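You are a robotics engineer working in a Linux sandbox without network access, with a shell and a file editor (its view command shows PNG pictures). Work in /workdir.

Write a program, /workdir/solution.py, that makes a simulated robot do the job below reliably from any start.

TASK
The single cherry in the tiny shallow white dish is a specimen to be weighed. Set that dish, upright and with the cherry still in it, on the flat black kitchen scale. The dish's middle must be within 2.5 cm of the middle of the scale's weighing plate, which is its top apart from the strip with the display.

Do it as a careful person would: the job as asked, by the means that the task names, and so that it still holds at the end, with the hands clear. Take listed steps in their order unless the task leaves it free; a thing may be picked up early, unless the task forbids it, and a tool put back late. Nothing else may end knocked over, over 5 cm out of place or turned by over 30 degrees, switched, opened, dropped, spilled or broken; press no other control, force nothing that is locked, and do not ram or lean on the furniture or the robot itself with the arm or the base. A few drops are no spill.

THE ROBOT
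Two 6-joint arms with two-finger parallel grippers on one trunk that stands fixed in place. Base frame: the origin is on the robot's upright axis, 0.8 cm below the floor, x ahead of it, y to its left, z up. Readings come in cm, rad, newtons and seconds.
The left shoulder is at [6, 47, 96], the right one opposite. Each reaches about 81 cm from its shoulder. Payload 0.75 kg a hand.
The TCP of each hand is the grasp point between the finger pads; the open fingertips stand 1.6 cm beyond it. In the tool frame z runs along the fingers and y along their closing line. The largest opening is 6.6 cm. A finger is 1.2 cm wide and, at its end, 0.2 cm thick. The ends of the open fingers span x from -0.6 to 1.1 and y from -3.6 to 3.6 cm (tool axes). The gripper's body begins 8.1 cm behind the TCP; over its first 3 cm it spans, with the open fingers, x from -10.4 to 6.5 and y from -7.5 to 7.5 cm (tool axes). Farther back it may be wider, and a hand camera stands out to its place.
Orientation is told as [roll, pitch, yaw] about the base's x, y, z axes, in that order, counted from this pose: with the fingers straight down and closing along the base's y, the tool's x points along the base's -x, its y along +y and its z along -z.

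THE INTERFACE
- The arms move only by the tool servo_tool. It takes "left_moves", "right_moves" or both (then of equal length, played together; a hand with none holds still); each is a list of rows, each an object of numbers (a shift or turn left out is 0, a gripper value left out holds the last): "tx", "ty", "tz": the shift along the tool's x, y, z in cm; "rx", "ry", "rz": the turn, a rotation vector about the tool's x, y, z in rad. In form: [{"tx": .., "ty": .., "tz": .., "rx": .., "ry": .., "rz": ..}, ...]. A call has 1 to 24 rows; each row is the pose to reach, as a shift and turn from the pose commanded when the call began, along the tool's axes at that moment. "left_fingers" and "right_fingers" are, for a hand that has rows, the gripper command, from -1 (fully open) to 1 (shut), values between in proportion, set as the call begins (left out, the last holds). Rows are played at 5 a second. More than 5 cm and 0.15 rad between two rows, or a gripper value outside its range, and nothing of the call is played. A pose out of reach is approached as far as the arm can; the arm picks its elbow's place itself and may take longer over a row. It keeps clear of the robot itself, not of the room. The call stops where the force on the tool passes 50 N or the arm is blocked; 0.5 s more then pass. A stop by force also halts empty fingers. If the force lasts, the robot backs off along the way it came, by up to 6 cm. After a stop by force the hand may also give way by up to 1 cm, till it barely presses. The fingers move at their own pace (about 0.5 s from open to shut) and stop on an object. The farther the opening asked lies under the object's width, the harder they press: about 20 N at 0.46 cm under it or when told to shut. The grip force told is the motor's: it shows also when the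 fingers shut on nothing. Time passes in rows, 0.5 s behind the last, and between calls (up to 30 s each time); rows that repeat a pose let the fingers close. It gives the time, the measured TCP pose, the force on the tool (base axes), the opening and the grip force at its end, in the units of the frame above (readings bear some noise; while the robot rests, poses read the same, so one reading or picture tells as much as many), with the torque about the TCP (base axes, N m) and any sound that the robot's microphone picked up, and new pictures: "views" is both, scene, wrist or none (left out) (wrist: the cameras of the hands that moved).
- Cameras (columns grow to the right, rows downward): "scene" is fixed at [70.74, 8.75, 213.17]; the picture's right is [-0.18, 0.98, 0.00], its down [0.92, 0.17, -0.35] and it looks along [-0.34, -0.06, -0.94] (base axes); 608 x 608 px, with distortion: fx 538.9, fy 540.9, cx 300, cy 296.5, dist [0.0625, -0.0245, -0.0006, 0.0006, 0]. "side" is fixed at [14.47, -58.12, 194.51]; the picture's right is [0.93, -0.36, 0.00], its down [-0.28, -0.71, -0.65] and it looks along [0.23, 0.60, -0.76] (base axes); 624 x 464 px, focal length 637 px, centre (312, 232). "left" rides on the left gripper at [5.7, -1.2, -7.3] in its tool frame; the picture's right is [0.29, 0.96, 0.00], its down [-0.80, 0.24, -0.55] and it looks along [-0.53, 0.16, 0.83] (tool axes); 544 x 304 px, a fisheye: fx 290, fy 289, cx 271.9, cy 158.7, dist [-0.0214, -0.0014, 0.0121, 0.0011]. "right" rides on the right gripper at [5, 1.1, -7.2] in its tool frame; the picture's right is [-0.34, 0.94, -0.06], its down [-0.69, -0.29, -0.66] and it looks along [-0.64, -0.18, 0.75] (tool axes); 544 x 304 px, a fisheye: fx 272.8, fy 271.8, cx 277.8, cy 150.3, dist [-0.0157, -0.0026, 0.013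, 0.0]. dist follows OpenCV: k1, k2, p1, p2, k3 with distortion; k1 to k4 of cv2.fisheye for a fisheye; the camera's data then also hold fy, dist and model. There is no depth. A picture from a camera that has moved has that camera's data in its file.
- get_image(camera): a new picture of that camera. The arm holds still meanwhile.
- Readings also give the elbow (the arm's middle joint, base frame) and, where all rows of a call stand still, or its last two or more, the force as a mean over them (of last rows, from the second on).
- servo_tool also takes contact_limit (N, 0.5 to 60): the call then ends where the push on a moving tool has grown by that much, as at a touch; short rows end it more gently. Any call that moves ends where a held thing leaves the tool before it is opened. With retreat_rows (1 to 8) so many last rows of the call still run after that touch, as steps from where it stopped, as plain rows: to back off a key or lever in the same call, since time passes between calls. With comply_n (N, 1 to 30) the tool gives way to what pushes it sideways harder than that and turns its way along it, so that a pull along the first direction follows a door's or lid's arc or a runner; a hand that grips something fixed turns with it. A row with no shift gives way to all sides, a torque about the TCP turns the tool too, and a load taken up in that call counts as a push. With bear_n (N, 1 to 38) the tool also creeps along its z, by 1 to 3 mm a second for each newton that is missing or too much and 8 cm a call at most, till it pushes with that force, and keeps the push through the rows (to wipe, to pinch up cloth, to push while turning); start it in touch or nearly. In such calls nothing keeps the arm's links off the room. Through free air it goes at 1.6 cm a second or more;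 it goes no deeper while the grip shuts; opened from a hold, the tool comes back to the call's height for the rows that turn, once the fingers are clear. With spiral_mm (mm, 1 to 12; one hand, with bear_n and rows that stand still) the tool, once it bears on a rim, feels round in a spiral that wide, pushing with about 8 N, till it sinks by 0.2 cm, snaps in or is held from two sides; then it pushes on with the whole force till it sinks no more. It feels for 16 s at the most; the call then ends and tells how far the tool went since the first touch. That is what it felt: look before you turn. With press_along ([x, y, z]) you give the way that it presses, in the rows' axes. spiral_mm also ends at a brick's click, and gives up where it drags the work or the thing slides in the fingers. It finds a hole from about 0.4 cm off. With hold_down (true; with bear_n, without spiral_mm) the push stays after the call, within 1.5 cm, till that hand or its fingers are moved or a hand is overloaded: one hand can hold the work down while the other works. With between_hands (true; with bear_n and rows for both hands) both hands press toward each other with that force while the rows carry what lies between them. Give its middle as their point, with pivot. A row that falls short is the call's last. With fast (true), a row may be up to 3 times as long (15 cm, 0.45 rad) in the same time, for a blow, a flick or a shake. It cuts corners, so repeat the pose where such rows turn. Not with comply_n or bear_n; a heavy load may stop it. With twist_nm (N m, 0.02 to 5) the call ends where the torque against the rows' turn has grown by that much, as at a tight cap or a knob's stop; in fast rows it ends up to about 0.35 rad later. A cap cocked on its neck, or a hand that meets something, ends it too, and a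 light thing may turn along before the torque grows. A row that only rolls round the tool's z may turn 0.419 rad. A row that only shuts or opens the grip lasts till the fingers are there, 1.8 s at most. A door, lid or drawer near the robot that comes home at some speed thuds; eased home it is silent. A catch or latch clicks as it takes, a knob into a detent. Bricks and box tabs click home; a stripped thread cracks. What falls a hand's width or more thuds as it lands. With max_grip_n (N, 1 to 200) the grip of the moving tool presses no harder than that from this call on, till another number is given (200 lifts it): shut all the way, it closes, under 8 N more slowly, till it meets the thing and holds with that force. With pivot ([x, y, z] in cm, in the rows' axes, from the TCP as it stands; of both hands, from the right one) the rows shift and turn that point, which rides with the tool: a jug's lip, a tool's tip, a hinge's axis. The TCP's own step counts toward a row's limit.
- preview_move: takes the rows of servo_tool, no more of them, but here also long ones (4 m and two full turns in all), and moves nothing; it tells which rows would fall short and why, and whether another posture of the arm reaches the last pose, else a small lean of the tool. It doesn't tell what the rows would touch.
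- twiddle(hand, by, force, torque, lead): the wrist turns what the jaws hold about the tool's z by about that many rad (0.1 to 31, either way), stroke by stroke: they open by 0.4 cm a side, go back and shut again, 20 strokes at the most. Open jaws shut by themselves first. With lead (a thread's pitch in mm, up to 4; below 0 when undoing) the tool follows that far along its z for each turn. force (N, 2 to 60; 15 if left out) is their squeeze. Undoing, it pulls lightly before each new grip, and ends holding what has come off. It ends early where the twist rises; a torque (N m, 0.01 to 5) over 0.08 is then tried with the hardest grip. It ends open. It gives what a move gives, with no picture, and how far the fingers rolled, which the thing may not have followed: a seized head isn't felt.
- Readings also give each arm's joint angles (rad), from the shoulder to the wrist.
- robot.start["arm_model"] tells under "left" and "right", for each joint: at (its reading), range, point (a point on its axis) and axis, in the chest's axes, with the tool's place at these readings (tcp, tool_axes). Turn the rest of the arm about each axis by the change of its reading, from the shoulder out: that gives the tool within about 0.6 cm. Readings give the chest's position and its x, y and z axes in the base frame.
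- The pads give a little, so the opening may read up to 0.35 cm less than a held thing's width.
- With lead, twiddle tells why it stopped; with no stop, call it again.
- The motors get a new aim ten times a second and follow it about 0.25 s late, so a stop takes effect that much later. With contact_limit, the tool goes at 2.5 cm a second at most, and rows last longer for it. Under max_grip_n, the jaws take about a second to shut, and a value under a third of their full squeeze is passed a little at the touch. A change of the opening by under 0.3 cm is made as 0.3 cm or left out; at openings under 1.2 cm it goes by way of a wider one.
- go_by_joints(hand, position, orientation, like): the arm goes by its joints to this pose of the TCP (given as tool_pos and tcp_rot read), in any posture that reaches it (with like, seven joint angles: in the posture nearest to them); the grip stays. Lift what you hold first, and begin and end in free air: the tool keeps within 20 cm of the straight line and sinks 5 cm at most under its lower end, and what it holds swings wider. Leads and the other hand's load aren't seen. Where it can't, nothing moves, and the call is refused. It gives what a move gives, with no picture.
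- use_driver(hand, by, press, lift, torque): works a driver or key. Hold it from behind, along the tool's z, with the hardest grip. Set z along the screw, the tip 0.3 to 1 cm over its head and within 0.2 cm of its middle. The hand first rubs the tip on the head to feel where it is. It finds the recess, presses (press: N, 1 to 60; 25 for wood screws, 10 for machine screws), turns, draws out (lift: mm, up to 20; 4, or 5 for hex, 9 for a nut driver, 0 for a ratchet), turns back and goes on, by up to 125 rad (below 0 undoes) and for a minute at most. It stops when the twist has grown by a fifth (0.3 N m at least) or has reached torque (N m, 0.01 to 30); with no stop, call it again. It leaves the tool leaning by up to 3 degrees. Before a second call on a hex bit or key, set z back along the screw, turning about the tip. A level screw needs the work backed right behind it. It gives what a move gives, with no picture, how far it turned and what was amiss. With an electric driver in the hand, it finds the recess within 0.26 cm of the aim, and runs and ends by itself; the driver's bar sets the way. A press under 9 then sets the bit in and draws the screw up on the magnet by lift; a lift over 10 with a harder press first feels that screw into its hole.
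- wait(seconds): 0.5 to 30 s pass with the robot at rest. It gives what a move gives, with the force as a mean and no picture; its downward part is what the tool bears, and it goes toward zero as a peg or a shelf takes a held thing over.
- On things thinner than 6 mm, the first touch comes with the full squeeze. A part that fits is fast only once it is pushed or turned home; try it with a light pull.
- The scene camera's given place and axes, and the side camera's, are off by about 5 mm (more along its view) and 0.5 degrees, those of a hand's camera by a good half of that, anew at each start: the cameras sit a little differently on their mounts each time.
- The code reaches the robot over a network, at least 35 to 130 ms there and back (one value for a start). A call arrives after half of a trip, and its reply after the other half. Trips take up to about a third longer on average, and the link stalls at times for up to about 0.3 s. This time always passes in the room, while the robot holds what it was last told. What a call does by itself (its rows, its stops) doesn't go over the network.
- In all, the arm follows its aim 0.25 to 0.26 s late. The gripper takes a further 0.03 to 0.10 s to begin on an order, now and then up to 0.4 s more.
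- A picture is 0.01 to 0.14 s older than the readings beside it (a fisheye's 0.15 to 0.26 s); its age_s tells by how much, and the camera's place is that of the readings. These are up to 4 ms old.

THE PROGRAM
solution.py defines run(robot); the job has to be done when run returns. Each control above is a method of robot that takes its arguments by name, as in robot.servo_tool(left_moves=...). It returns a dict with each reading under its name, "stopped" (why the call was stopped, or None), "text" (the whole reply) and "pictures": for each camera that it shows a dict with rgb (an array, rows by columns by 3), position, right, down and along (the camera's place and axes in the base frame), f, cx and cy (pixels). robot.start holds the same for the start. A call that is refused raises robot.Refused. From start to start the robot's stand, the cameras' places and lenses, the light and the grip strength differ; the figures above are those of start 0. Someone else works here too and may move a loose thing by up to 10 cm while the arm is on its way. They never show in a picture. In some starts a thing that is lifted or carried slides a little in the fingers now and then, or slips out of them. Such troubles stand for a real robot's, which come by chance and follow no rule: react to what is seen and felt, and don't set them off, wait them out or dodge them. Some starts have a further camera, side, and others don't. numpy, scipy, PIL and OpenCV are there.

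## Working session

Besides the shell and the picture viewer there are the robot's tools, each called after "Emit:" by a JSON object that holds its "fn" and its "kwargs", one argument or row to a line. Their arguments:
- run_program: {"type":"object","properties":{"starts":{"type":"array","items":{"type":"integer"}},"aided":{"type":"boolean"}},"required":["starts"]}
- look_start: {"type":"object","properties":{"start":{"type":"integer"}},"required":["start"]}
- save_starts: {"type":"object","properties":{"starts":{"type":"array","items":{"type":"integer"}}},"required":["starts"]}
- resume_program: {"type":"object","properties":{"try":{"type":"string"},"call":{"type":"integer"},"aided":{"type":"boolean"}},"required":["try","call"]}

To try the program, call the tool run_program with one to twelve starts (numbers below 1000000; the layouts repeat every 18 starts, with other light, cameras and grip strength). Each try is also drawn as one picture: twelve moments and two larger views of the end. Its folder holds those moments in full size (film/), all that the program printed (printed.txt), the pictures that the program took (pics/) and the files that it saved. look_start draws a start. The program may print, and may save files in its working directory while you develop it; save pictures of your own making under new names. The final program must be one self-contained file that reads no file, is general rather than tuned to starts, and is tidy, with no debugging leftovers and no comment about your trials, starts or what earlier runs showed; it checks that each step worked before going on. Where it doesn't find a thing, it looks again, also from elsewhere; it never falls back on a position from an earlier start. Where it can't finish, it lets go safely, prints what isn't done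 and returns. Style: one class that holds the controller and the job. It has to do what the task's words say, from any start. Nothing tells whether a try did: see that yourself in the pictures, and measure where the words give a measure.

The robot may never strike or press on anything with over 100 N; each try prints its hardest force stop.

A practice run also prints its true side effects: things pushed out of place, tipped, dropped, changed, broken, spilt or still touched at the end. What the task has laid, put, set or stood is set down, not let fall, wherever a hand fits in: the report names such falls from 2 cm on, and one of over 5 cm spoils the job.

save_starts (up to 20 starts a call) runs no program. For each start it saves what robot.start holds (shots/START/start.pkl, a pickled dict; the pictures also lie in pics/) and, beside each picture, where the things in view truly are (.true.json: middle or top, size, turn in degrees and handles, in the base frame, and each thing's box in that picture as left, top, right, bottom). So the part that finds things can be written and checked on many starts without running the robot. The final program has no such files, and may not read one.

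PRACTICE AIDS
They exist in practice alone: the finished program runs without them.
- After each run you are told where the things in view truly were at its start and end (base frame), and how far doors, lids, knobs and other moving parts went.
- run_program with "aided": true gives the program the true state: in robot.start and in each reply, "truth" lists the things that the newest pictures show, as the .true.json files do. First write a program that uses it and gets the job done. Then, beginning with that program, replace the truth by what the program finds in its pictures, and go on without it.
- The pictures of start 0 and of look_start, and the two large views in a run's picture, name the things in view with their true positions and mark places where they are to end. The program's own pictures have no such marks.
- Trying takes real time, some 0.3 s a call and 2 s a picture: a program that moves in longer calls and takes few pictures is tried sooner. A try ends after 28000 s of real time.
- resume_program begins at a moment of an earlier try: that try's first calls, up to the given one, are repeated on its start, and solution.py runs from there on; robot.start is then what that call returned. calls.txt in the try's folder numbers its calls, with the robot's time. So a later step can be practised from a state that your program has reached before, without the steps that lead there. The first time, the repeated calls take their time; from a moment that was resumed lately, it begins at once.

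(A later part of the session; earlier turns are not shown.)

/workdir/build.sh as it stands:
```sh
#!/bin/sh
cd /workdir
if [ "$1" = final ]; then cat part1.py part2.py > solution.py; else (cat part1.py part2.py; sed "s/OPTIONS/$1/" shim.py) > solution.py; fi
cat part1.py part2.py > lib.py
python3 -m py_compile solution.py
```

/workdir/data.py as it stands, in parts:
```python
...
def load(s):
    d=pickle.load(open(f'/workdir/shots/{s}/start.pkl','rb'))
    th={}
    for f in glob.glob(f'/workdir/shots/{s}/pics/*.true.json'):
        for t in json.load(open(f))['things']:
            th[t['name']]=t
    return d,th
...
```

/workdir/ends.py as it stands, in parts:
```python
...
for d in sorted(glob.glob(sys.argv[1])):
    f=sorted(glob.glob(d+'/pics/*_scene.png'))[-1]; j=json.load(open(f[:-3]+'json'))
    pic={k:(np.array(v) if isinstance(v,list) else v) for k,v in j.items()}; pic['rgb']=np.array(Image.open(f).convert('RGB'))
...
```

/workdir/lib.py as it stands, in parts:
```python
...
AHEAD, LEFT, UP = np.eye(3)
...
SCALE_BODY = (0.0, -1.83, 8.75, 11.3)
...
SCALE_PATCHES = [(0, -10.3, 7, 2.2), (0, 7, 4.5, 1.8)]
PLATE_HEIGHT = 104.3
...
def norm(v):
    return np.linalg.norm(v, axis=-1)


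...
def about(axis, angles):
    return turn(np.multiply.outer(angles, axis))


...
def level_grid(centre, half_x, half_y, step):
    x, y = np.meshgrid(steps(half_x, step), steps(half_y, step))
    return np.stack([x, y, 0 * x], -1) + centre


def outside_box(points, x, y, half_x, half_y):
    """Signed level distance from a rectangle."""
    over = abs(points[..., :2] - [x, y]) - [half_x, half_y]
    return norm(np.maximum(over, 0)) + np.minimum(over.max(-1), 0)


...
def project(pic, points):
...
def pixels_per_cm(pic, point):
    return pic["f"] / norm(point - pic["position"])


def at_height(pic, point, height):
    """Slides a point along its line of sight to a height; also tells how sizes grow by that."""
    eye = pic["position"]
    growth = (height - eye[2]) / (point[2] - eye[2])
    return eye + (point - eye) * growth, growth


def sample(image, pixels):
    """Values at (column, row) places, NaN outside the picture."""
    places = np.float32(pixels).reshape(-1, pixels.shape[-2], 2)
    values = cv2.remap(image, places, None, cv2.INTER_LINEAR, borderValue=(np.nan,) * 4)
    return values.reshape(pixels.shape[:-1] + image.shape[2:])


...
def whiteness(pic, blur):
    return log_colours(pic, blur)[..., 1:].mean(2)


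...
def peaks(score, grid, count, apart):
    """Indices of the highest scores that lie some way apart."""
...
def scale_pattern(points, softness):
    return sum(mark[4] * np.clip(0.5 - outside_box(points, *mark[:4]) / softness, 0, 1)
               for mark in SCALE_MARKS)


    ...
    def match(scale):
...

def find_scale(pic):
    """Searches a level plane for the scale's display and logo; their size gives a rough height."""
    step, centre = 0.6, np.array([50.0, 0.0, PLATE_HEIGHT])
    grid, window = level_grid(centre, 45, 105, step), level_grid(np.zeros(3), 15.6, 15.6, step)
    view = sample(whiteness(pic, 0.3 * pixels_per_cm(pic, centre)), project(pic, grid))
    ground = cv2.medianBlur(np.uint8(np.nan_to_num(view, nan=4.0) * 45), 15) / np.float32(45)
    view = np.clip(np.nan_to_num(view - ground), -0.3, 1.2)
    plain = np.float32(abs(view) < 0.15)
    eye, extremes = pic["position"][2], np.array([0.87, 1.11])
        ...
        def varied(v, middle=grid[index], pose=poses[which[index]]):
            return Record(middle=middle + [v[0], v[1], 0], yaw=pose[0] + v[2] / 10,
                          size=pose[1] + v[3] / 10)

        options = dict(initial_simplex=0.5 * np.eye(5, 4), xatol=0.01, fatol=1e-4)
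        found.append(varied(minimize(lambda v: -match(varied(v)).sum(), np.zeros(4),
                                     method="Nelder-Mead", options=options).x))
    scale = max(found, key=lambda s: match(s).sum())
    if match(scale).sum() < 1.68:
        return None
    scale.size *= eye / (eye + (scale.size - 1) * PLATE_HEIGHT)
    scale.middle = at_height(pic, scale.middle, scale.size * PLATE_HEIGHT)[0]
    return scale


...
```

View /workdir/e022.png

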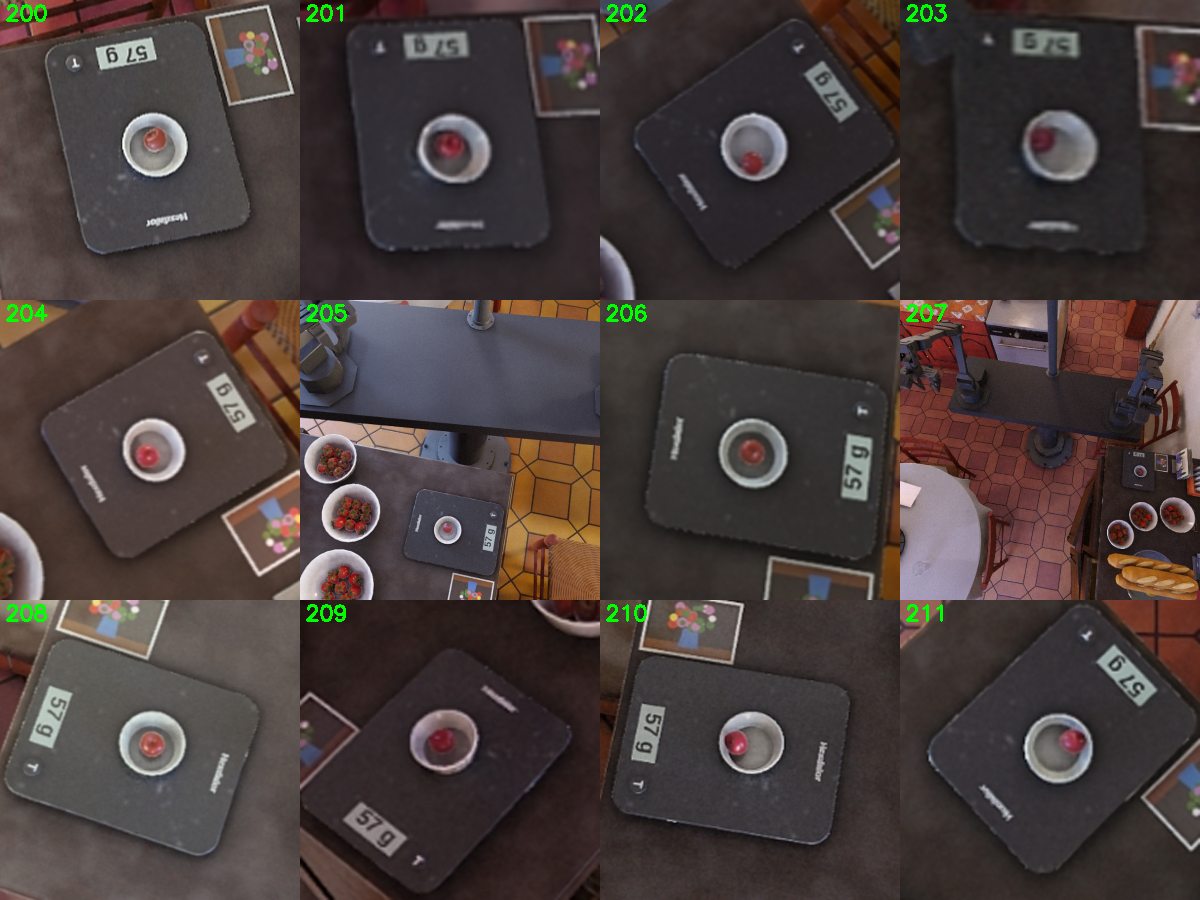

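```bash
cd /workdir && cat > chk.py <<'E'
import sys,glob,json,numpy as np,cv2
from PIL import Image
import lib
from lib import *
src=open('lib.py').read().replace("    if match(scale).sum() < 1.68:\n        return None\n","    scale.m=match(scale); scale.all=[match(s).round(2) for s in found]\n")
ns={}; exec(src,ns)
for d in sorted(glob.glob(sys.argv[1])):
    fs=sorted(glob.glob(d+'/pics/*_scene.png'))
    for f in (fs[0],fs[-1]):
        j=json.load(open(f[:-3]+'json'))
        pic={k:(np.array(v) if isinstance(v,list) else v) for k,v in j.items()}; pic['rgb']=np.array(Image.open(f).convert('RGB'))
        s=ns['find_scale'](pic)
        print(f, s.middle.round(1), round(s.size,3), round(np.degrees(s.yaw)), s.m.round(2), s.m.sum().round(2), sorted([round(a.sum(),2) for a in s.all])[::-1])
E
python3 chk.py 'runs/022_*'
```

```text
runs/022_start200/pics/000_scene.png [ 52.9  20.  104.5] 1.002 226 [0.96 0.95] 1.91 [np.float64(1.91), np.float64(1.14), np.float64(1.04), np.float64(1.02)]
runs/022_start200/pics/066_scene.png [ 52.8  20.  104.6] 1.003 226 [0.95 0.95] 1.9 [np.float64(1.9), np.float64(1.18), np.float64(1.13), np.float64(0.98)]
runs/022_start201/pics/000_scene.png [ 43.9  55.  104.3] 1.0 269 [0.96 0.96] 1.92 [np.float64(1.92), np.float64(0.95), np.float64(0.84), np.float64(0.71)]
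runs/022_start201/pics/041_scene.png [ 43.9  54.9 104.4] 1.001 269 [0.95 0.96] 1.91 [np.float64(1.91), np.float64(1.5), np.float64(1.14), np.float64(0.71)]
runs/022_start202/pics/000_scene.png [ 54.7  21.2 104.3] 1.0 227 [0.97 0.96] 1.93 [np.float64(1.93), np.float64(1.17), np.float64(1.01), np.float64(0.65)]
runs/022_start202/pics/062_scene.png [ 54.7  21.2 104.4] 1.001 227 [0.96 0.96] 1.92 [np.float64(1.92), np.float64(0.97), np.float64(0.76), np.float64(0.72)]
runs/022_start203/pics/000_scene.png [ 34.4  77.5 106.8] 1.024 267 [0.96 0.95] 1.92 [np.float64(1.91), np.float64(1.02), np.float64(0.8), np.float64(0.78)]
runs/022_start203/pics/069_scene.png [ 34.5  77.5 106.9] 1.024 267 [0.95 0.96] 1.91 [np.float64(1.91), np.float64(1.15), np.float64(0.8), np.float64(0.51)]
runs/022_start204/pics/000_scene.png [62.2 11.1 97.7] 0.937 227 [0.97 0.96] 1.93 [np.float64(1.93), np.float64(1.31), np.float64(1.15), np.float64(0.98)]
runs/022_start204/pics/075_scene.png [62.2 11.1 97.8] 0.938 227 [0.96 0.96] 1.92 [np.float64(1.92), np.float64(1.3), np.float64(0.97), np.float64(0.76)]
runs/022_start205/pics/000_scene.png [49.8 -4.8 96.9] 0.929 174 [0.96 0.95] 1.91 [np.float64(1.91), np.float64(1.25), np.float64(1.08), np.float64(1.04)]
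runs/022_start205/pics/039_scene.png [ 50.8  -2.5 109. ] 1.045 178 [0.71 0.8 ] 1.51 [np.float64(1.51), np.float64(1.25), np.float64(1.14), np.float64(0.99)]
runs/022_start206/pics/000_scene.png [ 55.7  15.9 108.5] 1.04 175 [0.97 0.95] 1.92 [np.float64(1.92), np.float64(1.13), np.float64(1.07), np.float64(0.72)]
runs/022_start206/pics/036_scene.png [ 55.7  15.9 108.6] 1.041 176 [0.95 0.95] 1.9 [np.float64(1.9), np.float64(1.13), np.float64(1.07), np.float64(0.75)]
runs/022_start207/pics/000_scene.png [41.5 56.3 95. ] 0.911 271 [0.94 0.95] 1.89 [np.float64(1.89), np.float64(1.23), np.float64(0.95), np.float64(0.77)]
runs/022_start207/pics/039_scene.png [63.8 31.4 91.6] 0.878 -1 [0.46 0.52] 0.98 [np.float64(0.98), np.float64(0.78), np.float64(0.78), np.float64(0.69)]
runs/022_start208/pics/000_scene.png [ 54.5  18.2 108.2] 1.038 224 [0.96 0.95] 1.9 [np.float64(1.91), np.float64(1.02), np.float64(0.95), np.float64(0.83)]
runs/022_start208/pics/042_scene.png [ 54.5  18.2 108.3] 1.038 224 [0.94 0.94] 1.89 [np.float64(1.88), np.float64(0.98), np.float64(0.82), np.float64(0.8)]
runs/022_start209/pics/000_scene.png [ 57.9  21.4 108.6] 1.041 228 [0.96 0.94] 1.9 [np.float64(1.9), np.float64(0.82), np.float64(0.75), np.float64(0.67)]
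runs/022_start209/pics/039_scene.png [ 57.9  21.5 108.6] 1.042 228 [0.95 0.95] 1.9 [np.float64(1.9), np.float64(1.09), np.float64(0.85), np.float64(0.76)]
runs/022_start210/pics/000_scene.png [ 52.2  16.1 106.4] 1.02 225 [0.96 0.95] 1.92 [np.float64(1.91), np.float64(1.16), np.float64(1.0), np.float64(0.95)]
runs/022_start210/pics/038_scene.png [ 52.2  16.1 106.4] 1.02 225 [0.95 0.95] 1.9 [np.float64(1.9), np.float64(1.32), np.float64(1.2), np.float64(0.99)]
runs/022_start211/pics/000_scene.png [ 61.6  10.5 109.4] 1.049 228 [0.97 0.96] 1.93 [np.float64(1.93), np.float64(1.24), np.float64(0.86), np.float64(0.7)]
runs/022_start211/pics/080_scene.png [ 61.6  10.5 109.5] 1.049 228 [0.95 0.96] 1.91 [np.float64(1.91), np.float64(1.31), np.float64(1.06), np.float64(1.03)]
```

```bash
cd /workdir && cat > chk2.py <<'E'
import sys,glob,json,numpy as np,cv2,time
from PIL import Image
src=open('lib.py').read().replace("    if match(scale).sum() < 1.68:\n        return None\n","    scale.m=match(scale); scale.all=[(round(float(best[i]),4),round(float(poses[which[i]][1]),2),round(float(s.size),2),round(float(match(s).sum()),2),grid[i][:2].round(0).tolist()) for s,i in zip(found,peaks(best, grid, 4, 3.0))]; scale.best=best; scale.view=view; scale.sizes=sizes\n")
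ns={}; exec(src,ns)
for f in sys.argv[1:]:
    j=json.load(open(f[:-3]+'json'))
    pic={k:(np.array(v) if isinstance(v,list) else v) for k,v in j.items()}; pic['rgb']=np.array(Image.open(f).convert('RGB'))
    t=time.time(); s=ns['find_scale'](pic)
    print(f, round(time.time()-t,1), s.sizes.round(2), s.all)
    Image.fromarray(np.uint8(np.clip((s.view+0.3)/1.5,0,1)*255)).resize((s.view.shape[1]*3,s.view.shape[0]*3),0).save('v_'+f.split('/')[1][-3:]+f.split('/')[-1])
E
python3 chk2.py runs/022_start205/pics/000_scene.png runs/022_start205/pics/039_scene.png runs/022_start207/pics/000_scene.png runs/022_start207/pics/039_scene.png runs/022_start200/pics/000_scene.png runs/022_start200/pics/066_scene.png
```

```text
runs/022_start205/pics/000_scene.png 8.1 [0.74 0.82 0.9  0.98 1.06 1.14 1.22 1.3 ] [(0.1247, 0.82, 0.85, 1.91, [51.0, -5.0]), (0.107, 0.82, 0.8, 1.04, [40.0, 14.0]), (0.0945, 1.06, 1.07, 1.09, [45.0, -5.0]), (0.0924, 1.3, 1.34, 1.25, [50.0, -10.0])]
runs/022_start205/pics/039_scene.png 7.8 [0.74 0.82 0.9  0.98 1.06 1.14 1.22 1.3 ] [(0.1066, 1.14, 1.11, 1.51, [51.0, -2.0]), (0.1046, 0.82, 0.84, 0.99, [40.0, 14.0]), (0.0912, 1.3, 1.34, 1.25, [50.0, -10.0]), (0.0894, 1.14, 1.12, 1.14, [63.0, -10.0])]
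runs/022_start207/pics/000_scene.png 6.6 [0.77 0.85 0.93 1.01 1.09 1.17 1.25] [(0.121, 0.85, 0.83, 1.89, [45.0, 53.0]), (0.0983, 0.77, 0.75, 0.76, [73.0, 20.0]), (0.0972, 0.77, 0.78, 0.95, [66.0, 30.0]), (0.0922, 1.09, 1.05, 1.23, [46.0, 48.0])]
runs/022_start207/pics/039_scene.png 6.8 [0.77 0.85 0.93 1.01 1.09 1.17 1.25] [(0.0934, 0.77, 0.76, 0.77, [73.0, 20.0]), (0.092, 0.77, 0.78, 0.98, [66.0, 30.0]), (0.091, 0.77, 0.81, 0.69, [63.0, -41.0]), (0.0867, 0.77, 0.77, 0.78, [52.0, 29.0])]
runs/022_start200/pics/000_scene.png 5.8 [0.77 0.85 0.93 1.01 1.09 1.17] [(0.1493, 1.01, 1.0, 1.91, [53.0, 20.0]), (0.106, 1.01, 1.02, 1.02, [40.0, 77.0]), (0.102, 0.85, 0.84, 1.14, [73.0, 30.0]), (0.0851, 1.09, 1.08, 1.03, [51.0, -15.0])]
runs/022_start200/pics/066_scene.png 5.8 [0.77 0.85 0.93 1.01 1.09 1.17] [(0.1152, 1.01, 1.01, 1.9, [53.0, 20.0]), (0.1038, 0.85, 0.84, 1.13, [73.0, 30.0]), (0.0915, 1.01, 1.01, 0.98, [40.0, 77.0]), (0.0851, 0.85, 0.87, 1.18, [72.0, 32.0])]
```

```bash
cd /workdir && ls -d runs/01[5-9]_* runs/02[02]_* | wc -l; ls shots | wc -l; cat > coarse.py <<'E'
import sys,glob,json,numpy as np,cv2,time,pickle,itertools
from PIL import Image
from lib import *
cv2.setNumThreads(1)
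def load(f):
    j=json.load(open(f[:-3]+'json'))
    pic={k:(np.array(v) if isinstance(v,list) else v) for k,v in j.items()}; pic['rgb']=np.array(Image.open(f).convert('RGB')); return pic
def variants(pic):
    step, centre = 0.6, np.array([50.0, 0.0, PLATE_HEIGHT])
    grid, window = level_grid(centre, 45, 105, step), level_grid(np.zeros(3), 15.6, 15.6, step)
    view = sample(whiteness(pic, 0.3 * pixels_per_cm(pic, centre)), project(pic, grid))
    ground = cv2.medianBlur(np.uint8(np.nan_to_num(view, nan=4.0) * 45), 15) / np.float32(45)
    view = np.clip(np.nan_to_num(view - ground), -0.3, 1.2)
    plain = np.float32(abs(view) < 0.15)
    eye, extremes = pic["position"][2], np.array([0.87, 1.11])
    sizes = np.arange(*extremes * (eye - PLATE_HEIGHT) / (eye - extremes * PLATE_HEIGHT), 0.08)
    poses = list(itertools.product(np.radians(np.arange(0, 360, 4)), sizes))
    names='A B C D E F'.split()
    best={n:np.zeros(view.shape) for n in names}; which={n:np.zeros(view.shape,int) for n in names}
    for number, (yaw, size) in enumerate(poses):
        local = window @ about(UP, yaw) / size
        top = np.float32(outside_box(local, *SCALE_BODY) < -0.7)
        ring = top*(norm(local)>4.5)
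        ends = [outside_box(local, *patch) < 0 for patch in SCALE_PATCHES]
        pattern = scale_pattern(local, 0.9)
        p=cv2.filter2D(plain, -1, top / top.sum()); q=cv2.filter2D(plain, -1, ring / ring.sum())
        E=[cv2.filter2D(view * view + 0.004, -1, np.float32(e)) for e in ends]
        c=[]
        for end in ends:
            kernel = (pattern - pattern[end].mean()) * end
            c.append(np.maximum(cv2.filter2D(view, -1, kernel / np.linalg.norm(kernel)), 0))
        joint=c[0]*c[1]/(E[0]+E[1]); sep=c[0]*c[1]/np.sqrt(E[0]*E[1]); wj=c[0]*c[1]/(E[0]/3+E[1]*3)
        for n,s in zip(names,(p**2*joint,q**2*joint,q**2*sep,q**2*wj,q**3*wj,q**3*sep)):
            which[n][s>best[n]]=number; best[n]=np.maximum(best[n],s)
    return grid,poses,best,which
out={}
dirs=sorted(glob.glob('runs/01[5-7]_*')+glob.glob('runs/022_*'))[int(sys.argv[1])::2]
for d in dirs:
    fs=sorted(glob.glob(d+'/pics/*_scene.png'))
    t=find_scale(load(fs[0]))
    if t is None: print(d,'none',flush=True); continue
    for f in (fs[0],fs[-1]):
        pic=load(f); grid,poses,best,which=variants(pic)
        m=at_height(pic,t.middle,PLATE_HEIGHT)[0]; near=norm(grid-m)<1.2; far=norm(grid-m)>2.5
        print(f.split('/')[1],f[-13:-10],' '.join('%s %.2f'%(n,best[n][near].max()/best[n][far].max()) for n in best),flush=True)
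E
(python3 coarse.py 0 > c0.txt 2>&1 &); timeout 560 python3 coarse.py 1 > c1.txt 2>&1; cat c0.txt c1.txt | head -100
```

```text
67
54
015_start100 000 A 1.63 B 1.75 C 2.18 D 2.34 E 2.39 F 2.23
015_start100 038 A 1.11 B 1.47 C 1.90 D 2.24 E 2.28 F 1.89
015_start102 000 A 1.53 B 1.49 C 2.18 D 2.35 E 2.50 F 2.15
015_start102 038 A 1.22 B 1.58 C 2.18 D 2.20 E 2.17 F 2.21
015_start104 000 A 1.74 B 1.95 C 2.57 D 2.92 E 3.21 F 2.70
015_start104 038 A 1.25 B 1.59 C 2.19 D 2.50 E 2.49 F 2.41
015_start106 000 A 1.35 B 1.35 C 1.96 D 2.22 E 2.46 F 1.94
015_start106 038 A 1.06 B 1.39 C 1.95 D 2.18 E 2.43 F 1.94
015_start108 000 A 1.49 B 1.41 C 1.65 D 2.18 E 2.46 F 1.63
015_start108 035 A 1.03 B 1.41 C 1.29 D 1.26 E 1.28 F 1.31
015_start110 000 A 1.70 B 1.67 C 2.16 D 2.46 E 2.61 F 2.14
015_start110 037 A 1.28 B 1.76 C 2.25 D 2.84 E 2.88 F 2.25
016_start112 000 A 1.72 B 1.70 C 2.39 D 2.78 E 3.07 F 2.30
016_start112 036 A 1.46 B 1.77 C 2.32 D 2.71 E 2.67 F 2.24
016_start114 000 A 1.16 B 1.14 C 1.64 D 2.26 E 2.31 F 1.55
016_start114 071 A 0.90 B 1.16 C 1.59 D 2.10 E 2.24 F 1.49
016_start116 000 A 1.64 B 1.68 C 2.44 D 2.60 E 2.65 F 2.42
016_start116 038 A 1.19 B 1.59 C 2.27 D 2.24 E 2.30 F 2.33
016_start123456 000 A 1.72 B 1.61 C 2.15 D 2.37 E 2.69 F 2.40
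016_start123456 036 A 1.13 B 1.38 C 1.77 D 2.17 E 2.18 F 1.81
016_start400021 000 A 1.32 B 1.36 C 1.76 D 2.01 E 2.23 F 1.91
016_start400021 037 A 0.80 B 1.12 C 1.63 D 1.95 E 2.17 F 1.78
016_start77780 000 A 1.53 B 1.53 C 2.24 D 2.63 E 2.66 F 2.19
016_start77780 037 A 1.17 B 1.47 C 2.04 D 2.49 E 2.42 F 2.09
017_start15151 000 A 1.52 B 1.57 C 2.25 D 2.37 E 2.73 F 2.26
017_start15151 073 A 1.18 B 1.60 C 2.28 D 2.30 E 2.62 F 2.35
017_start271828 000 A 1.85 B 1.79 C 2.36 D 3.03 E 3.33 F 2.39
017_start271828 040 A 1.57 B 1.91 C 2.32 D 2.29 E 2.43 F 2.39
017_start31416 000 A 1.27 B 1.28 C 1.64 D 1.63 E 1.90 F 1.62
017_start31416 075 A 0.87 B 1.09 C 1.36 D 1.47 E 1.74 F 1.38
017_start555001 000 A 1.11 B 1.22 C 1.70 D 1.96 E 2.15 F 1.85
017_start555001 038 A 0.93 B 1.21 C 1.73 D 2.16 E 2.27 F 1.98
017_start700313 000 A 1.84 B 1.81 C 2.65 D 2.95 E 3.43 F 2.54
017_start700313 036 A 1.36 B 1.90 C 1.94 D 1.74 E 1.88 F 2.09
017_start864210 000 A 1.70 B 1.67 C 2.18 D 2.63 E 2.87 F 2.20
017_start864210 037 A 1.44 B 1.90 C 2.34 D 2.68 E 2.59 F 2.43
022_start200 000 A 1.41 B 1.39 C 2.00 D 1.97 E 2.39 F 2.36
022_start200 066 A 1.11 B 1.47 C 1.91 D 1.88 E 2.10 F 2.13
022_start202 000 A 1.67 B 1.65 C 2.42 D 3.09 E 3.16 F 2.47
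022_start202 062 A 1.21 B 1.50 C 1.87 D 1.91 E 2.30 F 2.08
022_start204 000 A 1.22 B 1.25 C 1.58 D 1.64 E 1.87 F 1.81
022_start204 075 A 0.96 B 1.33 C 1.52 D 1.57 E 1.77 F 1.72
022_start206 000 A 1.48 B 1.63 C 2.35 D 2.46 E 3.01 F 2.57
022_start206 036 A 1.12 B 1.57 C 2.24 D 2.29 E 2.79 F 2.46
022_start208 000 A 1.64 B 1.60 C 2.19 D 2.38 E 2.31 F 2.15
022_start208 042 A 1.55 B 1.91 C 2.21 D 2.23 E 2.30 F 2.28
015_start101 000 A 1.45 B 1.43 C 2.02 D 3.18 E 2.98 F 2.11
015_start101 037 A 1.30 B 1.70 C 2.32 D 3.02 E 2.92 F 2.19
015_start103 000 A 1.75 B 1.81 C 2.12 D 2.27 E 2.46 F 2.29
015_start103 070 A 1.38 B 1.83 C 2.10 D 2.25 E 2.44 F 2.29
015_start105 000 A 1.54 B 1.68 C 2.24 D 2.66 E 3.01 F 2.29
015_start105 038 A 1.17 B 1.52 C 1.99 D 2.39 E 2.61 F 2.11
015_start107 000 A 1.33 B 1.37 C 1.59 D 2.16 E 2.27 F 1.68
015_start107 037 A 0.99 B 1.34 C 1.52 D 2.00 E 2.11 F 1.60
015_start109 000 A 1.39 B 1.29 C 1.82 D 1.88 E 1.86 F 1.80
015_start109 036 A 1.16 B 1.27 C 1.66 D 1.73 E 2.03 F 1.84
015_start111 000 A 1.61 B 1.43 C 1.79 D 1.79 E 1.92 F 1.85
015_start111 035 A 0.99 B 1.33 C 1.67 D 1.89 E 1.92 F 1.67
runs/016_start113 none
016_start115 000 A 1.18 B 1.20 C 1.85 D 2.20 E 2.29 F 2.05
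016_start115 039 A 0.96 B 1.35 C 1.80 D 1.83 E 2.09 F 2.06
016_start117 000 A 1.17 B 1.11 C 1.39 D 1.55 E 1.69 F 1.53
016_start117 037 A 0.80 B 1.01 C 1.31 D 1.81 E 1.86 F 1.33
016_start20417 000 A 1.29 B 1.30 C 1.86 D 2.04 E 2.12 F 1.97
016_start20417 040 A 1.02 B 1.39 C 1.77 D 2.22 E 2.07 F 1.73
016_start5003 000 A 1.68 B 1.72 C 2.06 D 2.14 E 2.43 F 2.34
016_start5003 037 A 1.38 B 1.84 C 2.01 D 2.06 E 2.32 F 2.26
016_start987654 000 A 1.73 B 1.70 C 2.24 D 2.42 E 2.66 F 2.26
016_start987654 060 A 1.18 B 1.60 C 1.75 D 1.83 E 1.82 F 1.74
017_start2011 000 A 1.75 B 1.61 C 2.36 D 2.80 E 2.94 F 2.52
017_start2011 079 A 1.83 B 1.63 C 2.39 D 2.65 E 2.69 F 2.44
017_start3118 000 A 1.82 B 1.70 C 1.80 D 1.80 E 1.77 F 1.77
017_start3118 058 A 1.24 B 1.65 C 1.76 D 1.76 E 1.73 F 1.73
017_start333333 000 A 1.02 B 0.94 C 1.37 D 1.86 E 1.93 F 1.23
017_start333333 037 A 0.89 B 1.07 C 1.45 D 1.83 E 2.01 F 1.32
017_start64009 000 A 1.07 B 1.09 C 1.61 D 1.71 E 1.99 F 1.67
017_start64009 036 A 0.83 B 1.10 C 1.59 D 1.67 E 2.09 F 1.65
017_start8642 000 A 1.39 B 1.42 C 1.96 D 2.46 E 2.55 F 2.05
017_start8642 038 A 1.19 B 1.37 C 1.99 D 2.21 E 2.20 F 1.95
017_start99991 000 A 1.11 B 1.13 C 1.56 D 2.17 E 2.26 F 1.63
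017_start99991 037 A 0.94 B 1.22 C 1.63 D 2.24 E 2.32 F 1.69
022_start201 000 A 1.38 B 1.36 C 1.96 D 2.36 E 2.45 F 1.90
022_start201 041 A 0.88 B 1.07 C 1.32 D 1.51 E 1.51 F 1.32
022_start203 000 A 1.87 B 1.89 C 2.26 D 2.48 E 2.43 F 2.27
022_start203 069 A 1.24 B 1.57 C 2.09 D 2.54 E 2.69 F 2.22
022_start205 000 A 1.16 B 1.11 C 1.58 D 1.69 E 1.88 F 1.51
022_start205 039 A 0.86 B 1.12 C 1.56 D 1.70 E 1.88 F 1.47
022_start207 000 A 1.23 B 1.11 C 1.62 D 2.05 E 2.01 F 1.47
022_start207 039 A 0.92 B 1.09 C 1.56 D 1.86 E 1.80 F 1.38
022_start209 000 A 1.96 B 1.89 C 2.39 D 2.49 E 2.56 F 2.37
022_start209 039 A 1.53 B 1.92 C 2.37 D 2.52 E 2.76 F 2.28
022_start211 000 A 1.79 B 1.79 C 2.50 D 2.48 E 2.69 F 2.67
```

```bash
cd /workdir && pkill -f coarse.py; python3 - <<'E'
s=open('part1.py').read()
old=s[s.index("        top = np.float32(outside_box(local, *SCALE_BODY) < -0.7)"):s.index("        for end in ends:")]
new='''        top = np.float32((outside_box(local, *SCALE_BODY) < -0.7) & (norm(local) > 4.5))
        display, logo = (outside_box(local, *patch) < 0 for patch in SCALE_PATCHES)
        pattern = scale_pattern(local, 0.9)
        score = cv2.filter2D(plain, -1, top / top.sum()) ** 3
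        score /= cv2.filter2D(view * view + 0.004, -1, np.float32(display + 9 * logo))
'''
s=s.replace(old,new).replace("        for end in ends:","        for end in (display, logo):")
open('part1.py','w').write(s)
E
cp lib.py lib_old.py; ./build.sh final; awk 'length>100' solution.py
cat > cmp.py <<'E'
import sys,glob,json,numpy as np,cv2
from PIL import Image
import lib, lib_old
cv2.setNumThreads(1)
def load(f):
    j=json.load(open(f[:-3]+'json'))
    pic={k:(np.array(v) if isinstance(v,list) else v) for k,v in j.items()}; pic['rgb']=np.array(Image.open(f).convert('RGB')); return pic
fs=sorted(glob.glob('shots/*/pics/*_scene.png')+glob.glob('shots/*/pics/*_side.png'))+['runs/016_start113/pics/000_scene.png','runs/022_start205/pics/039_scene.png','runs/022_start207/pics/039_scene.png']
for f in fs[int(sys.argv[1])::2]:
    pic=load(f); s=lib.find_scale(pic)
    try:
        t=json.load(open(f[:-3]+'true.json')); 
        t=t if isinstance(t,list) else t.get('things',t)
        t=[x for x in t if 'scale pan' in json.dumps(x)][:1]
    except Exception as e: t=[]
    true=np.array(t[0].get('top',t[0].get('middle'))) if t else None
    if s is None: print(f,'NONE', 'old:', lib_old.find_scale(pic) is not None, true, flush=True)
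    else: print(f, s.middle.round(1), None if true is None else (s.middle-true).round(1), flush=True)
E
(timeout 570 python3 cmp.py 0 > c0.txt 2>&1 &); timeout 570 python3 cmp.py 1 > c1.txt 2>&1; sleep 5; cat c0.txt c1.txt | sort -V
```

```text
runs/016_start113/pics/000_scene.png NONE old: False None
runs/022_start205/pics/039_scene.png [49.8 -4.8 96.9] None
runs/022_start207/pics/039_scene.png [41.5 56.3 95.1] None
shots/0/pics/000_scene.png [ 53.4  -2.3 108.8] [-0.5 -0.8 -0.1]
shots/0/pics/000_side.png [ 54.   -1.3 108.2] [ 0.1  0.2 -0.7]
shots/1/pics/000_scene.png [ 40.5  74.6 103.9] [-0.1  0.4  0.1]
shots/1/pics/000_side.png [ 40.4  74.5 103.9] [-0.2  0.3  0.1]
shots/2/pics/000_scene.png [ 52.8  17.6 104.1] [-0.  -1.7  0. ]
shots/2/pics/000_side.png [ 52.6  19.5 104.9] [-0.2  0.2  0.8]
shots/3/pics/000_scene.png [ 44.   54.9 104.2] [-0.   0.3 -0.2]
shots/3/pics/000_side.png [ 44.   54.8 104.6] [0.  0.2 0.2]
shots/4/pics/000_scene.png [ 55.   21.5 104.4] [-0.2  0.4 -0.5]
shots/4/pics/000_side.png [ 55.   21.5 104.6] [-0.2  0.4 -0.3]
shots/5/pics/000_scene.png [ 35.5  79.3 107. ] [ 0.7  0.8 -0.7]
shots/5/pics/000_side.png [ 33.6  79.8 107.4] [-1.2  1.3 -0.3]
shots/6/pics/000_scene.png [62.5 11.5 97.8] [0.3 0.5 0.2]
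shots/6/pics/000_side.png [62.5 10.7 97.2] [ 0.3 -0.3 -0.4]
shots/7/pics/000_scene.png [49.6 -3.  96.6] [-0.3  0.6  0.3]
shots/7/pics/000_side.png [49.8 -3.6 96.6] [-0.1  0.   0.3]
shots/8/pics/000_scene.png [ 56.8  15.2 108.7] [ 0.4 -0.7 -0.1]
shots/8/pics/000_side.png [ 56.7  15.9 109.1] [0.3 0.  0.3]
shots/9/pics/000_scene.png [42.7 55.  93.8] [ 0.9 -1.1 -0.9]
shots/9/pics/000_side.png NONE old: True [41.8 56.1 94.7]
shots/10/pics/000_scene.png [ 54.4  17.7 108. ] [-0.2 -0.2 -0.5]
shots/10/pics/000_side.png [ 54.8  17.3 108.6] [ 0.2 -0.6  0.1]
shots/11/pics/000_scene.png [ 58.9  21.2 108.8] [ 1.1 -0.6 -0.4]
shots/11/pics/000_side.png [ 57.7  21.5 108.7] [-0.1 -0.3 -0.5]
shots/12/pics/000_scene.png [ 51.6  17.3 106.3] [-0.2 -0.2 -0.2]
shots/12/pics/000_side.png [ 51.9  17.7 106. ] [ 0.1  0.2 -0.5]
shots/13/pics/000_scene.png [ 61.   12.  109.2] [-0.5  1.5  0.3]
shots/13/pics/000_side.png [ 61.2  10.3 109. ] [-0.3 -0.2  0.1]
shots/14/pics/000_scene.png [ 57.6   8.1 108.7] [0.9 0.  0.1]
shots/14/pics/000_side.png [ 57.1   8.5 108.4] [ 0.4  0.4 -0.2]
shots/15/pics/000_scene.png [ 55.8  -0.2 105.1] [ 0.3 -0.6 -0.4]
shots/15/pics/000_side.png [ 56.3   0.  105.7] [ 0.8 -0.4  0.2]
shots/16/pics/000_scene.png [ 57.6  17.2 109.1] [-0.6  0.4  0.1]
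shots/16/pics/000_side.png [ 57.5  17.1 109.1] [-0.7  0.3  0.1]
shots/17/pics/000_scene.png [ 53.2  -3.6 109.1] [0.3 0.2 0.1]
shots/17/pics/000_side.png [ 52.6  -3.5 109. ] [-0.3  0.3  0. ]
shots/18/pics/000_scene.png [ 54.6  -1.2 108.5] [ 0.7  0.3 -0.4]
shots/18/pics/000_side.png [ 54.1  -2.  108.3] [ 0.2 -0.5 -0.6]
shots/19/pics/000_scene.png [ 39.6  74.1 104.8] [-1.  -0.1  1. ]
shots/19/pics/000_side.png [ 40.7  74.2 104.1] [0.1 0.  0.3]
shots/20/pics/000_scene.png [ 52.5  20.3 104.5] [-0.3  1.   0.4]
shots/20/pics/000_side.png [ 53.2  19.1 104.5] [ 0.4 -0.2  0.4]
shots/21/pics/000_scene.png [ 44.4  54.7 104.3] [ 0.4  0.1 -0.1]
shots/21/pics/000_side.png [ 44.3  55.3 104.3] [ 0.3  0.7 -0.1]
shots/22/pics/000_scene.png [ 55.6  21.5 104.3] [ 0.4  0.4 -0.6]
shots/22/pics/000_side.png [ 55.   21.9 104.9] [-0.2  0.8 -0. ]
shots/23/pics/000_scene.png [ 34.3  79.4 106.9] [-0.5  0.9 -0.8]
shots/23/pics/000_side.png [ 34.6  79.2 107. ] [-0.2  0.7 -0.7]
shots/24/pics/000_scene.png [63.6 12.  97.7] [1.4 1.  0.1]
shots/24/pics/000_side.png [61.6 11.3 97.6] [-0.6  0.3  0. ]
shots/25/pics/000_scene.png [49.5 -3.2 96.6] [-0.4  0.4  0.3]
shots/25/pics/000_side.png [50.4 -2.8 96.3] [ 0.5  0.8 -0. ]
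shots/26/pics/000_scene.png [ 56.3  16.7 108.8] [-0.1  0.8 -0. ]
shots/26/pics/000_side.png [ 55.8  15.9 108.9] [-0.6 -0.   0.1]
shots/27/pics/000_scene.png [40.7 55.2 94.2] [-1.1 -0.9 -0.5]
shots/27/pics/000_side.png [41.5 55.5 94.1] [-0.3 -0.6 -0.6]
shots/28/pics/000_scene.png [ 55.1  18.9 108.1] [ 0.5  1.  -0.4]
shots/28/pics/000_side.png [ 53.8  17.4 108.7] [-0.8 -0.5  0.2]
shots/29/pics/000_scene.png [ 57.   21.9 108.9] [-0.8  0.1 -0.3]
shots/29/pics/000_side.png [ 57.9  22.2 109.2] [ 0.1  0.4 -0. ]
shots/30/pics/000_scene.png [ 51.3  16.6 106.7] [-0.5 -0.9  0.2]
shots/30/pics/000_side.png [ 51.5  17.3 106.4] [-0.3 -0.2 -0.1]
shots/31/pics/000_scene.png [ 62.6  11.2 109.3] [1.1 0.7 0.4]
shots/31/pics/000_side.png [ 61.7  10.4 109. ] [ 0.2 -0.1  0.1]
shots/32/pics/000_scene.png [ 57.8   7.4 108.5] [ 1.1 -0.7 -0.1]
shots/32/pics/000_side.png [ 56.6   8.6 108.3] [-0.1  0.5 -0.3]
shots/33/pics/000_scene.png [ 56.9   0.4 105.1] [ 1.4  0.  -0.4]
shots/33/pics/000_side.png [ 55.3   0.7 104.9] [-0.2  0.3 -0.6]
shots/34/pics/000_scene.png [ 57.9  16.2 109.4] [-0.3 -0.6  0.4]
shots/34/pics/000_side.png [ 58.1  16.7 109.4] [-0.1 -0.1  0.4]
shots/35/pics/000_scene.png [ 53.5  -3.9 109.1] [ 0.6 -0.1  0.1]
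shots/35/pics/000_side.png [ 53.1  -4.3 109.2] [ 0.2 -0.5  0.2]
shots/36/pics/000_scene.png [ 54.1  -1.2 108.1] [ 0.2  0.3 -0.8]
shots/36/pics/000_side.png [ 53.8  -2.4 108.5] [-0.1 -0.9 -0.4]
shots/37/pics/000_scene.png [ 40.2  75.6 104.7] [-0.4  1.4  0.9]
shots/37/pics/000_side.png [ 40.4  73.9 104.4] [-0.2 -0.3  0.6]
shots/38/pics/000_scene.png [ 53.   18.5 104.2] [ 0.2 -0.8  0.1]
shots/38/pics/000_side.png [ 53.5  19.5 104.4] [0.7 0.2 0.3]
shots/39/pics/000_scene.png [ 44.6  55.2 104.3] [ 0.6  0.6 -0.1]
shots/39/pics/000_side.png [ 43.7  54.2 104.6] [-0.3 -0.4  0.2]
shots/40/pics/000_scene.png [ 55.   21.8 104.5] [-0.2  0.7 -0.4]
shots/40/pics/000_side.png [ 54.7  20.8 104.8] [-0.5 -0.3 -0.1]
shots/41/pics/000_scene.png [ 33.4  77.5 106.3] [-1.4 -1.  -1.4]
shots/41/pics/000_side.png [ 34.4  78.6 107.5] [-0.4  0.1 -0.2]
shots/42/pics/000_scene.png [61.7 10.  97.4] [-0.5 -1.  -0.2]
shots/42/pics/000_side.png [62.3 11.  97.8] [ 0.1 -0.   0.2]
shots/43/pics/000_scene.png [49.2 -3.6 96.2] [-0.7 -0.  -0.1]
shots/43/pics/000_side.png NONE old: False [49.9 -3.6 96.3]
shots/44/pics/000_scene.png [ 57.4  16.7 109. ] [1.  0.8 0.2]
shots/44/pics/000_side.png [ 55.8  15.8 108.6] [-0.6 -0.1 -0.2]
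shots/45/pics/000_scene.png [41.9 56.2 93.9] [ 0.1  0.1 -0.8]
shots/45/pics/000_side.png [41.6 57.8 95.2] [-0.2  1.7  0.5]
shots/46/pics/000_scene.png [ 54.4  18.4 108.3] [-0.2  0.5 -0.2]
shots/46/pics/000_side.png [ 54.4  17.8 108.5] [-0.2 -0.1 -0. ]
shots/47/pics/000_scene.png [ 57.8  22.7 108.9] [-0.   0.9 -0.3]
shots/47/pics/000_side.png [ 57.6  22.6 108.8] [-0.2  0.8 -0.4]
shots/48/pics/000_scene.png [ 51.8  17.6 106.1] [ 0.   0.1 -0.4]
shots/48/pics/000_side.png [ 51.4  17.6 106.6] [-0.4  0.1  0.1]
shots/49/pics/000_scene.png [ 61.8   9.6 109.2] [ 0.3 -0.9  0.3]
shots/49/pics/000_side.png [ 61.5  10.9 109. ] [-0.   0.4  0.1]
shots/50/pics/000_scene.png [ 55.9   7.9 109. ] [-0.8 -0.2  0.4]
shots/50/pics/000_side.png [ 56.4   9.  108.8] [-0.3  0.9  0.2]
shots/51/pics/000_scene.png [ 55.4   0.  105.4] [-0.1 -0.4 -0.1]
shots/51/pics/000_side.png [ 56.1   0.5 104.8] [ 0.6  0.1 -0.7]
shots/52/pics/000_scene.png [ 58.   17.3 109.7] [-0.2  0.5  0.7]
shots/52/pics/000_side.png [ 59.3  17.3 109.2] [1.1 0.5 0.2]
shots/53/pics/000_scene.png [ 52.4  -4.4 108.9] [-0.5 -0.6 -0.1]
shots/53/pics/000_side.png [ 53.7  -3.2 108.8] [ 0.8  0.6 -0.2]
```

```bash
cd /workdir && python3 - <<'E'
from PIL import Image
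ims=[Image.open(f).convert('RGB') for f in ('runs/016_start113/pics/000_scene.png','shots/9/pics/000_side.png','shots/43/pics/000_side.png')]
W=sum(i.width for i in ims); H=max(i.height for i in ims)
o=Image.new('RGB',(W,H)); x=0
for i in ims: o.paste(i,(x,0)); x+=i.width
o.save('m.png')
E
python3 chk2.py shots/9/pics/000_side.png shots/43/pics/000_side.png runs/016_start113/pics/000_scene.png
```

```text
shots/9/pics/000_side.png 8.7 [0.7  0.78 0.86 0.94 1.02 1.1  1.18 1.26 1.34] [(0.0217, 1.1, 0.83, 0.86, [7.0, 85.0]), (0.021, 0.86, 0.76, 0.99, [30.0, 37.0]), (0.02, 1.1, 1.13, 0.91, [30.0, -31.0]), (0.0198, 1.1, 1.14, 1.1, [27.0, -32.0])]
shots/43/pics/000_side.png 6.7 [0.75 0.83 0.91 0.99 1.07 1.15 1.23] [(0.0291, 0.75, 0.79, 1.29, [36.0, 94.0]), (0.028, 0.91, 0.92, 1.22, [42.0, -8.0]), (0.0252, 1.23, 1.44, 1.01, [7.0, 31.0]), (0.0233, 0.75, 0.8, 0.79, [15.0, 10.0])]
runs/016_start113/pics/000_scene.png 5.8 [0.79 0.87 0.95 1.03 1.11 1.19] [(0.0321, 1.03, 1.05, 1.55, [35.0, 80.0]), (0.0197, 0.87, 0.84, 0.8, [36.0, 86.0]), (0.0172, 0.87, 0.85, 0.87, [32.0, 88.0]), (0.0165, 0.95, 0.98, 0.48, [54.0, 15.0])]
```

View /workdir/m.png

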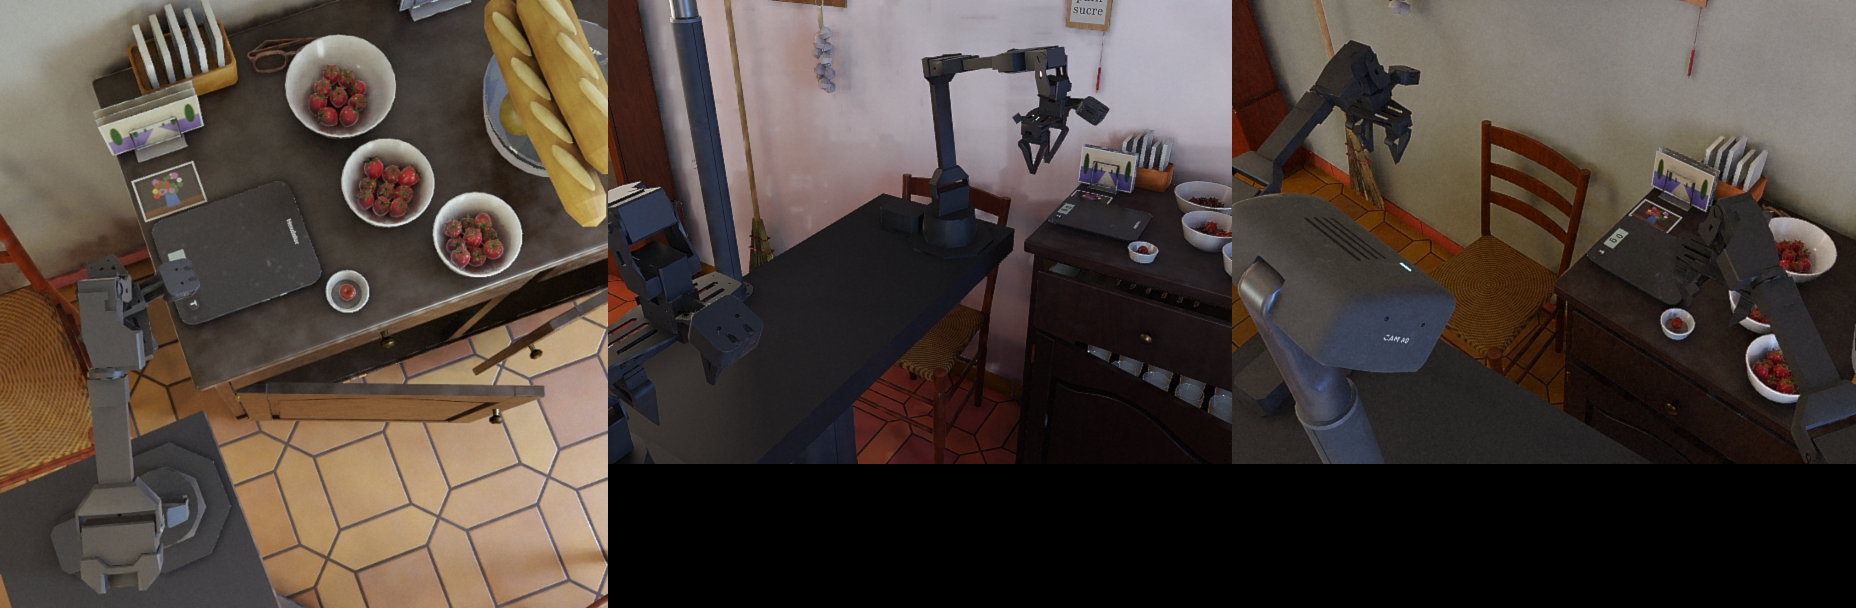

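```bash
cd /workdir && ./build.sh final && awk 'length>100' solution.py; cp part1.py part1_v14.py; cp part2.py part2_v14.py; cp solution.py final_v14.py; diff part1_v13.py part1.py; grep -n "truth\|open(\|imwrite\|save" solution.py
```

```text
271,272c271,272
<         top = np.float32(outside_box(local, *SCALE_BODY) < -0.7)
<         ends = [outside_box(local, *patch) < 0 for patch in SCALE_PATCHES]
---
>         top = np.float32((outside_box(local, *SCALE_BODY) < -0.7) & (norm(local) > 4.5))
>         display, logo = (outside_box(local, *patch) < 0 for patch in SCALE_PATCHES)
274,276c274,276
<         score = cv2.filter2D(plain, -1, top / top.sum()) ** 2
<         score /= cv2.filter2D(view * view + 0.004, -1, np.float32(sum(ends)))
<         for end in ends:
---
>         score = cv2.filter2D(plain, -1, top / top.sum()) ** 3
>         score /= cv2.filter2D(view * view + 0.004, -1, np.float32(display + 9 * logo))
>         for end in (display, logo):
```

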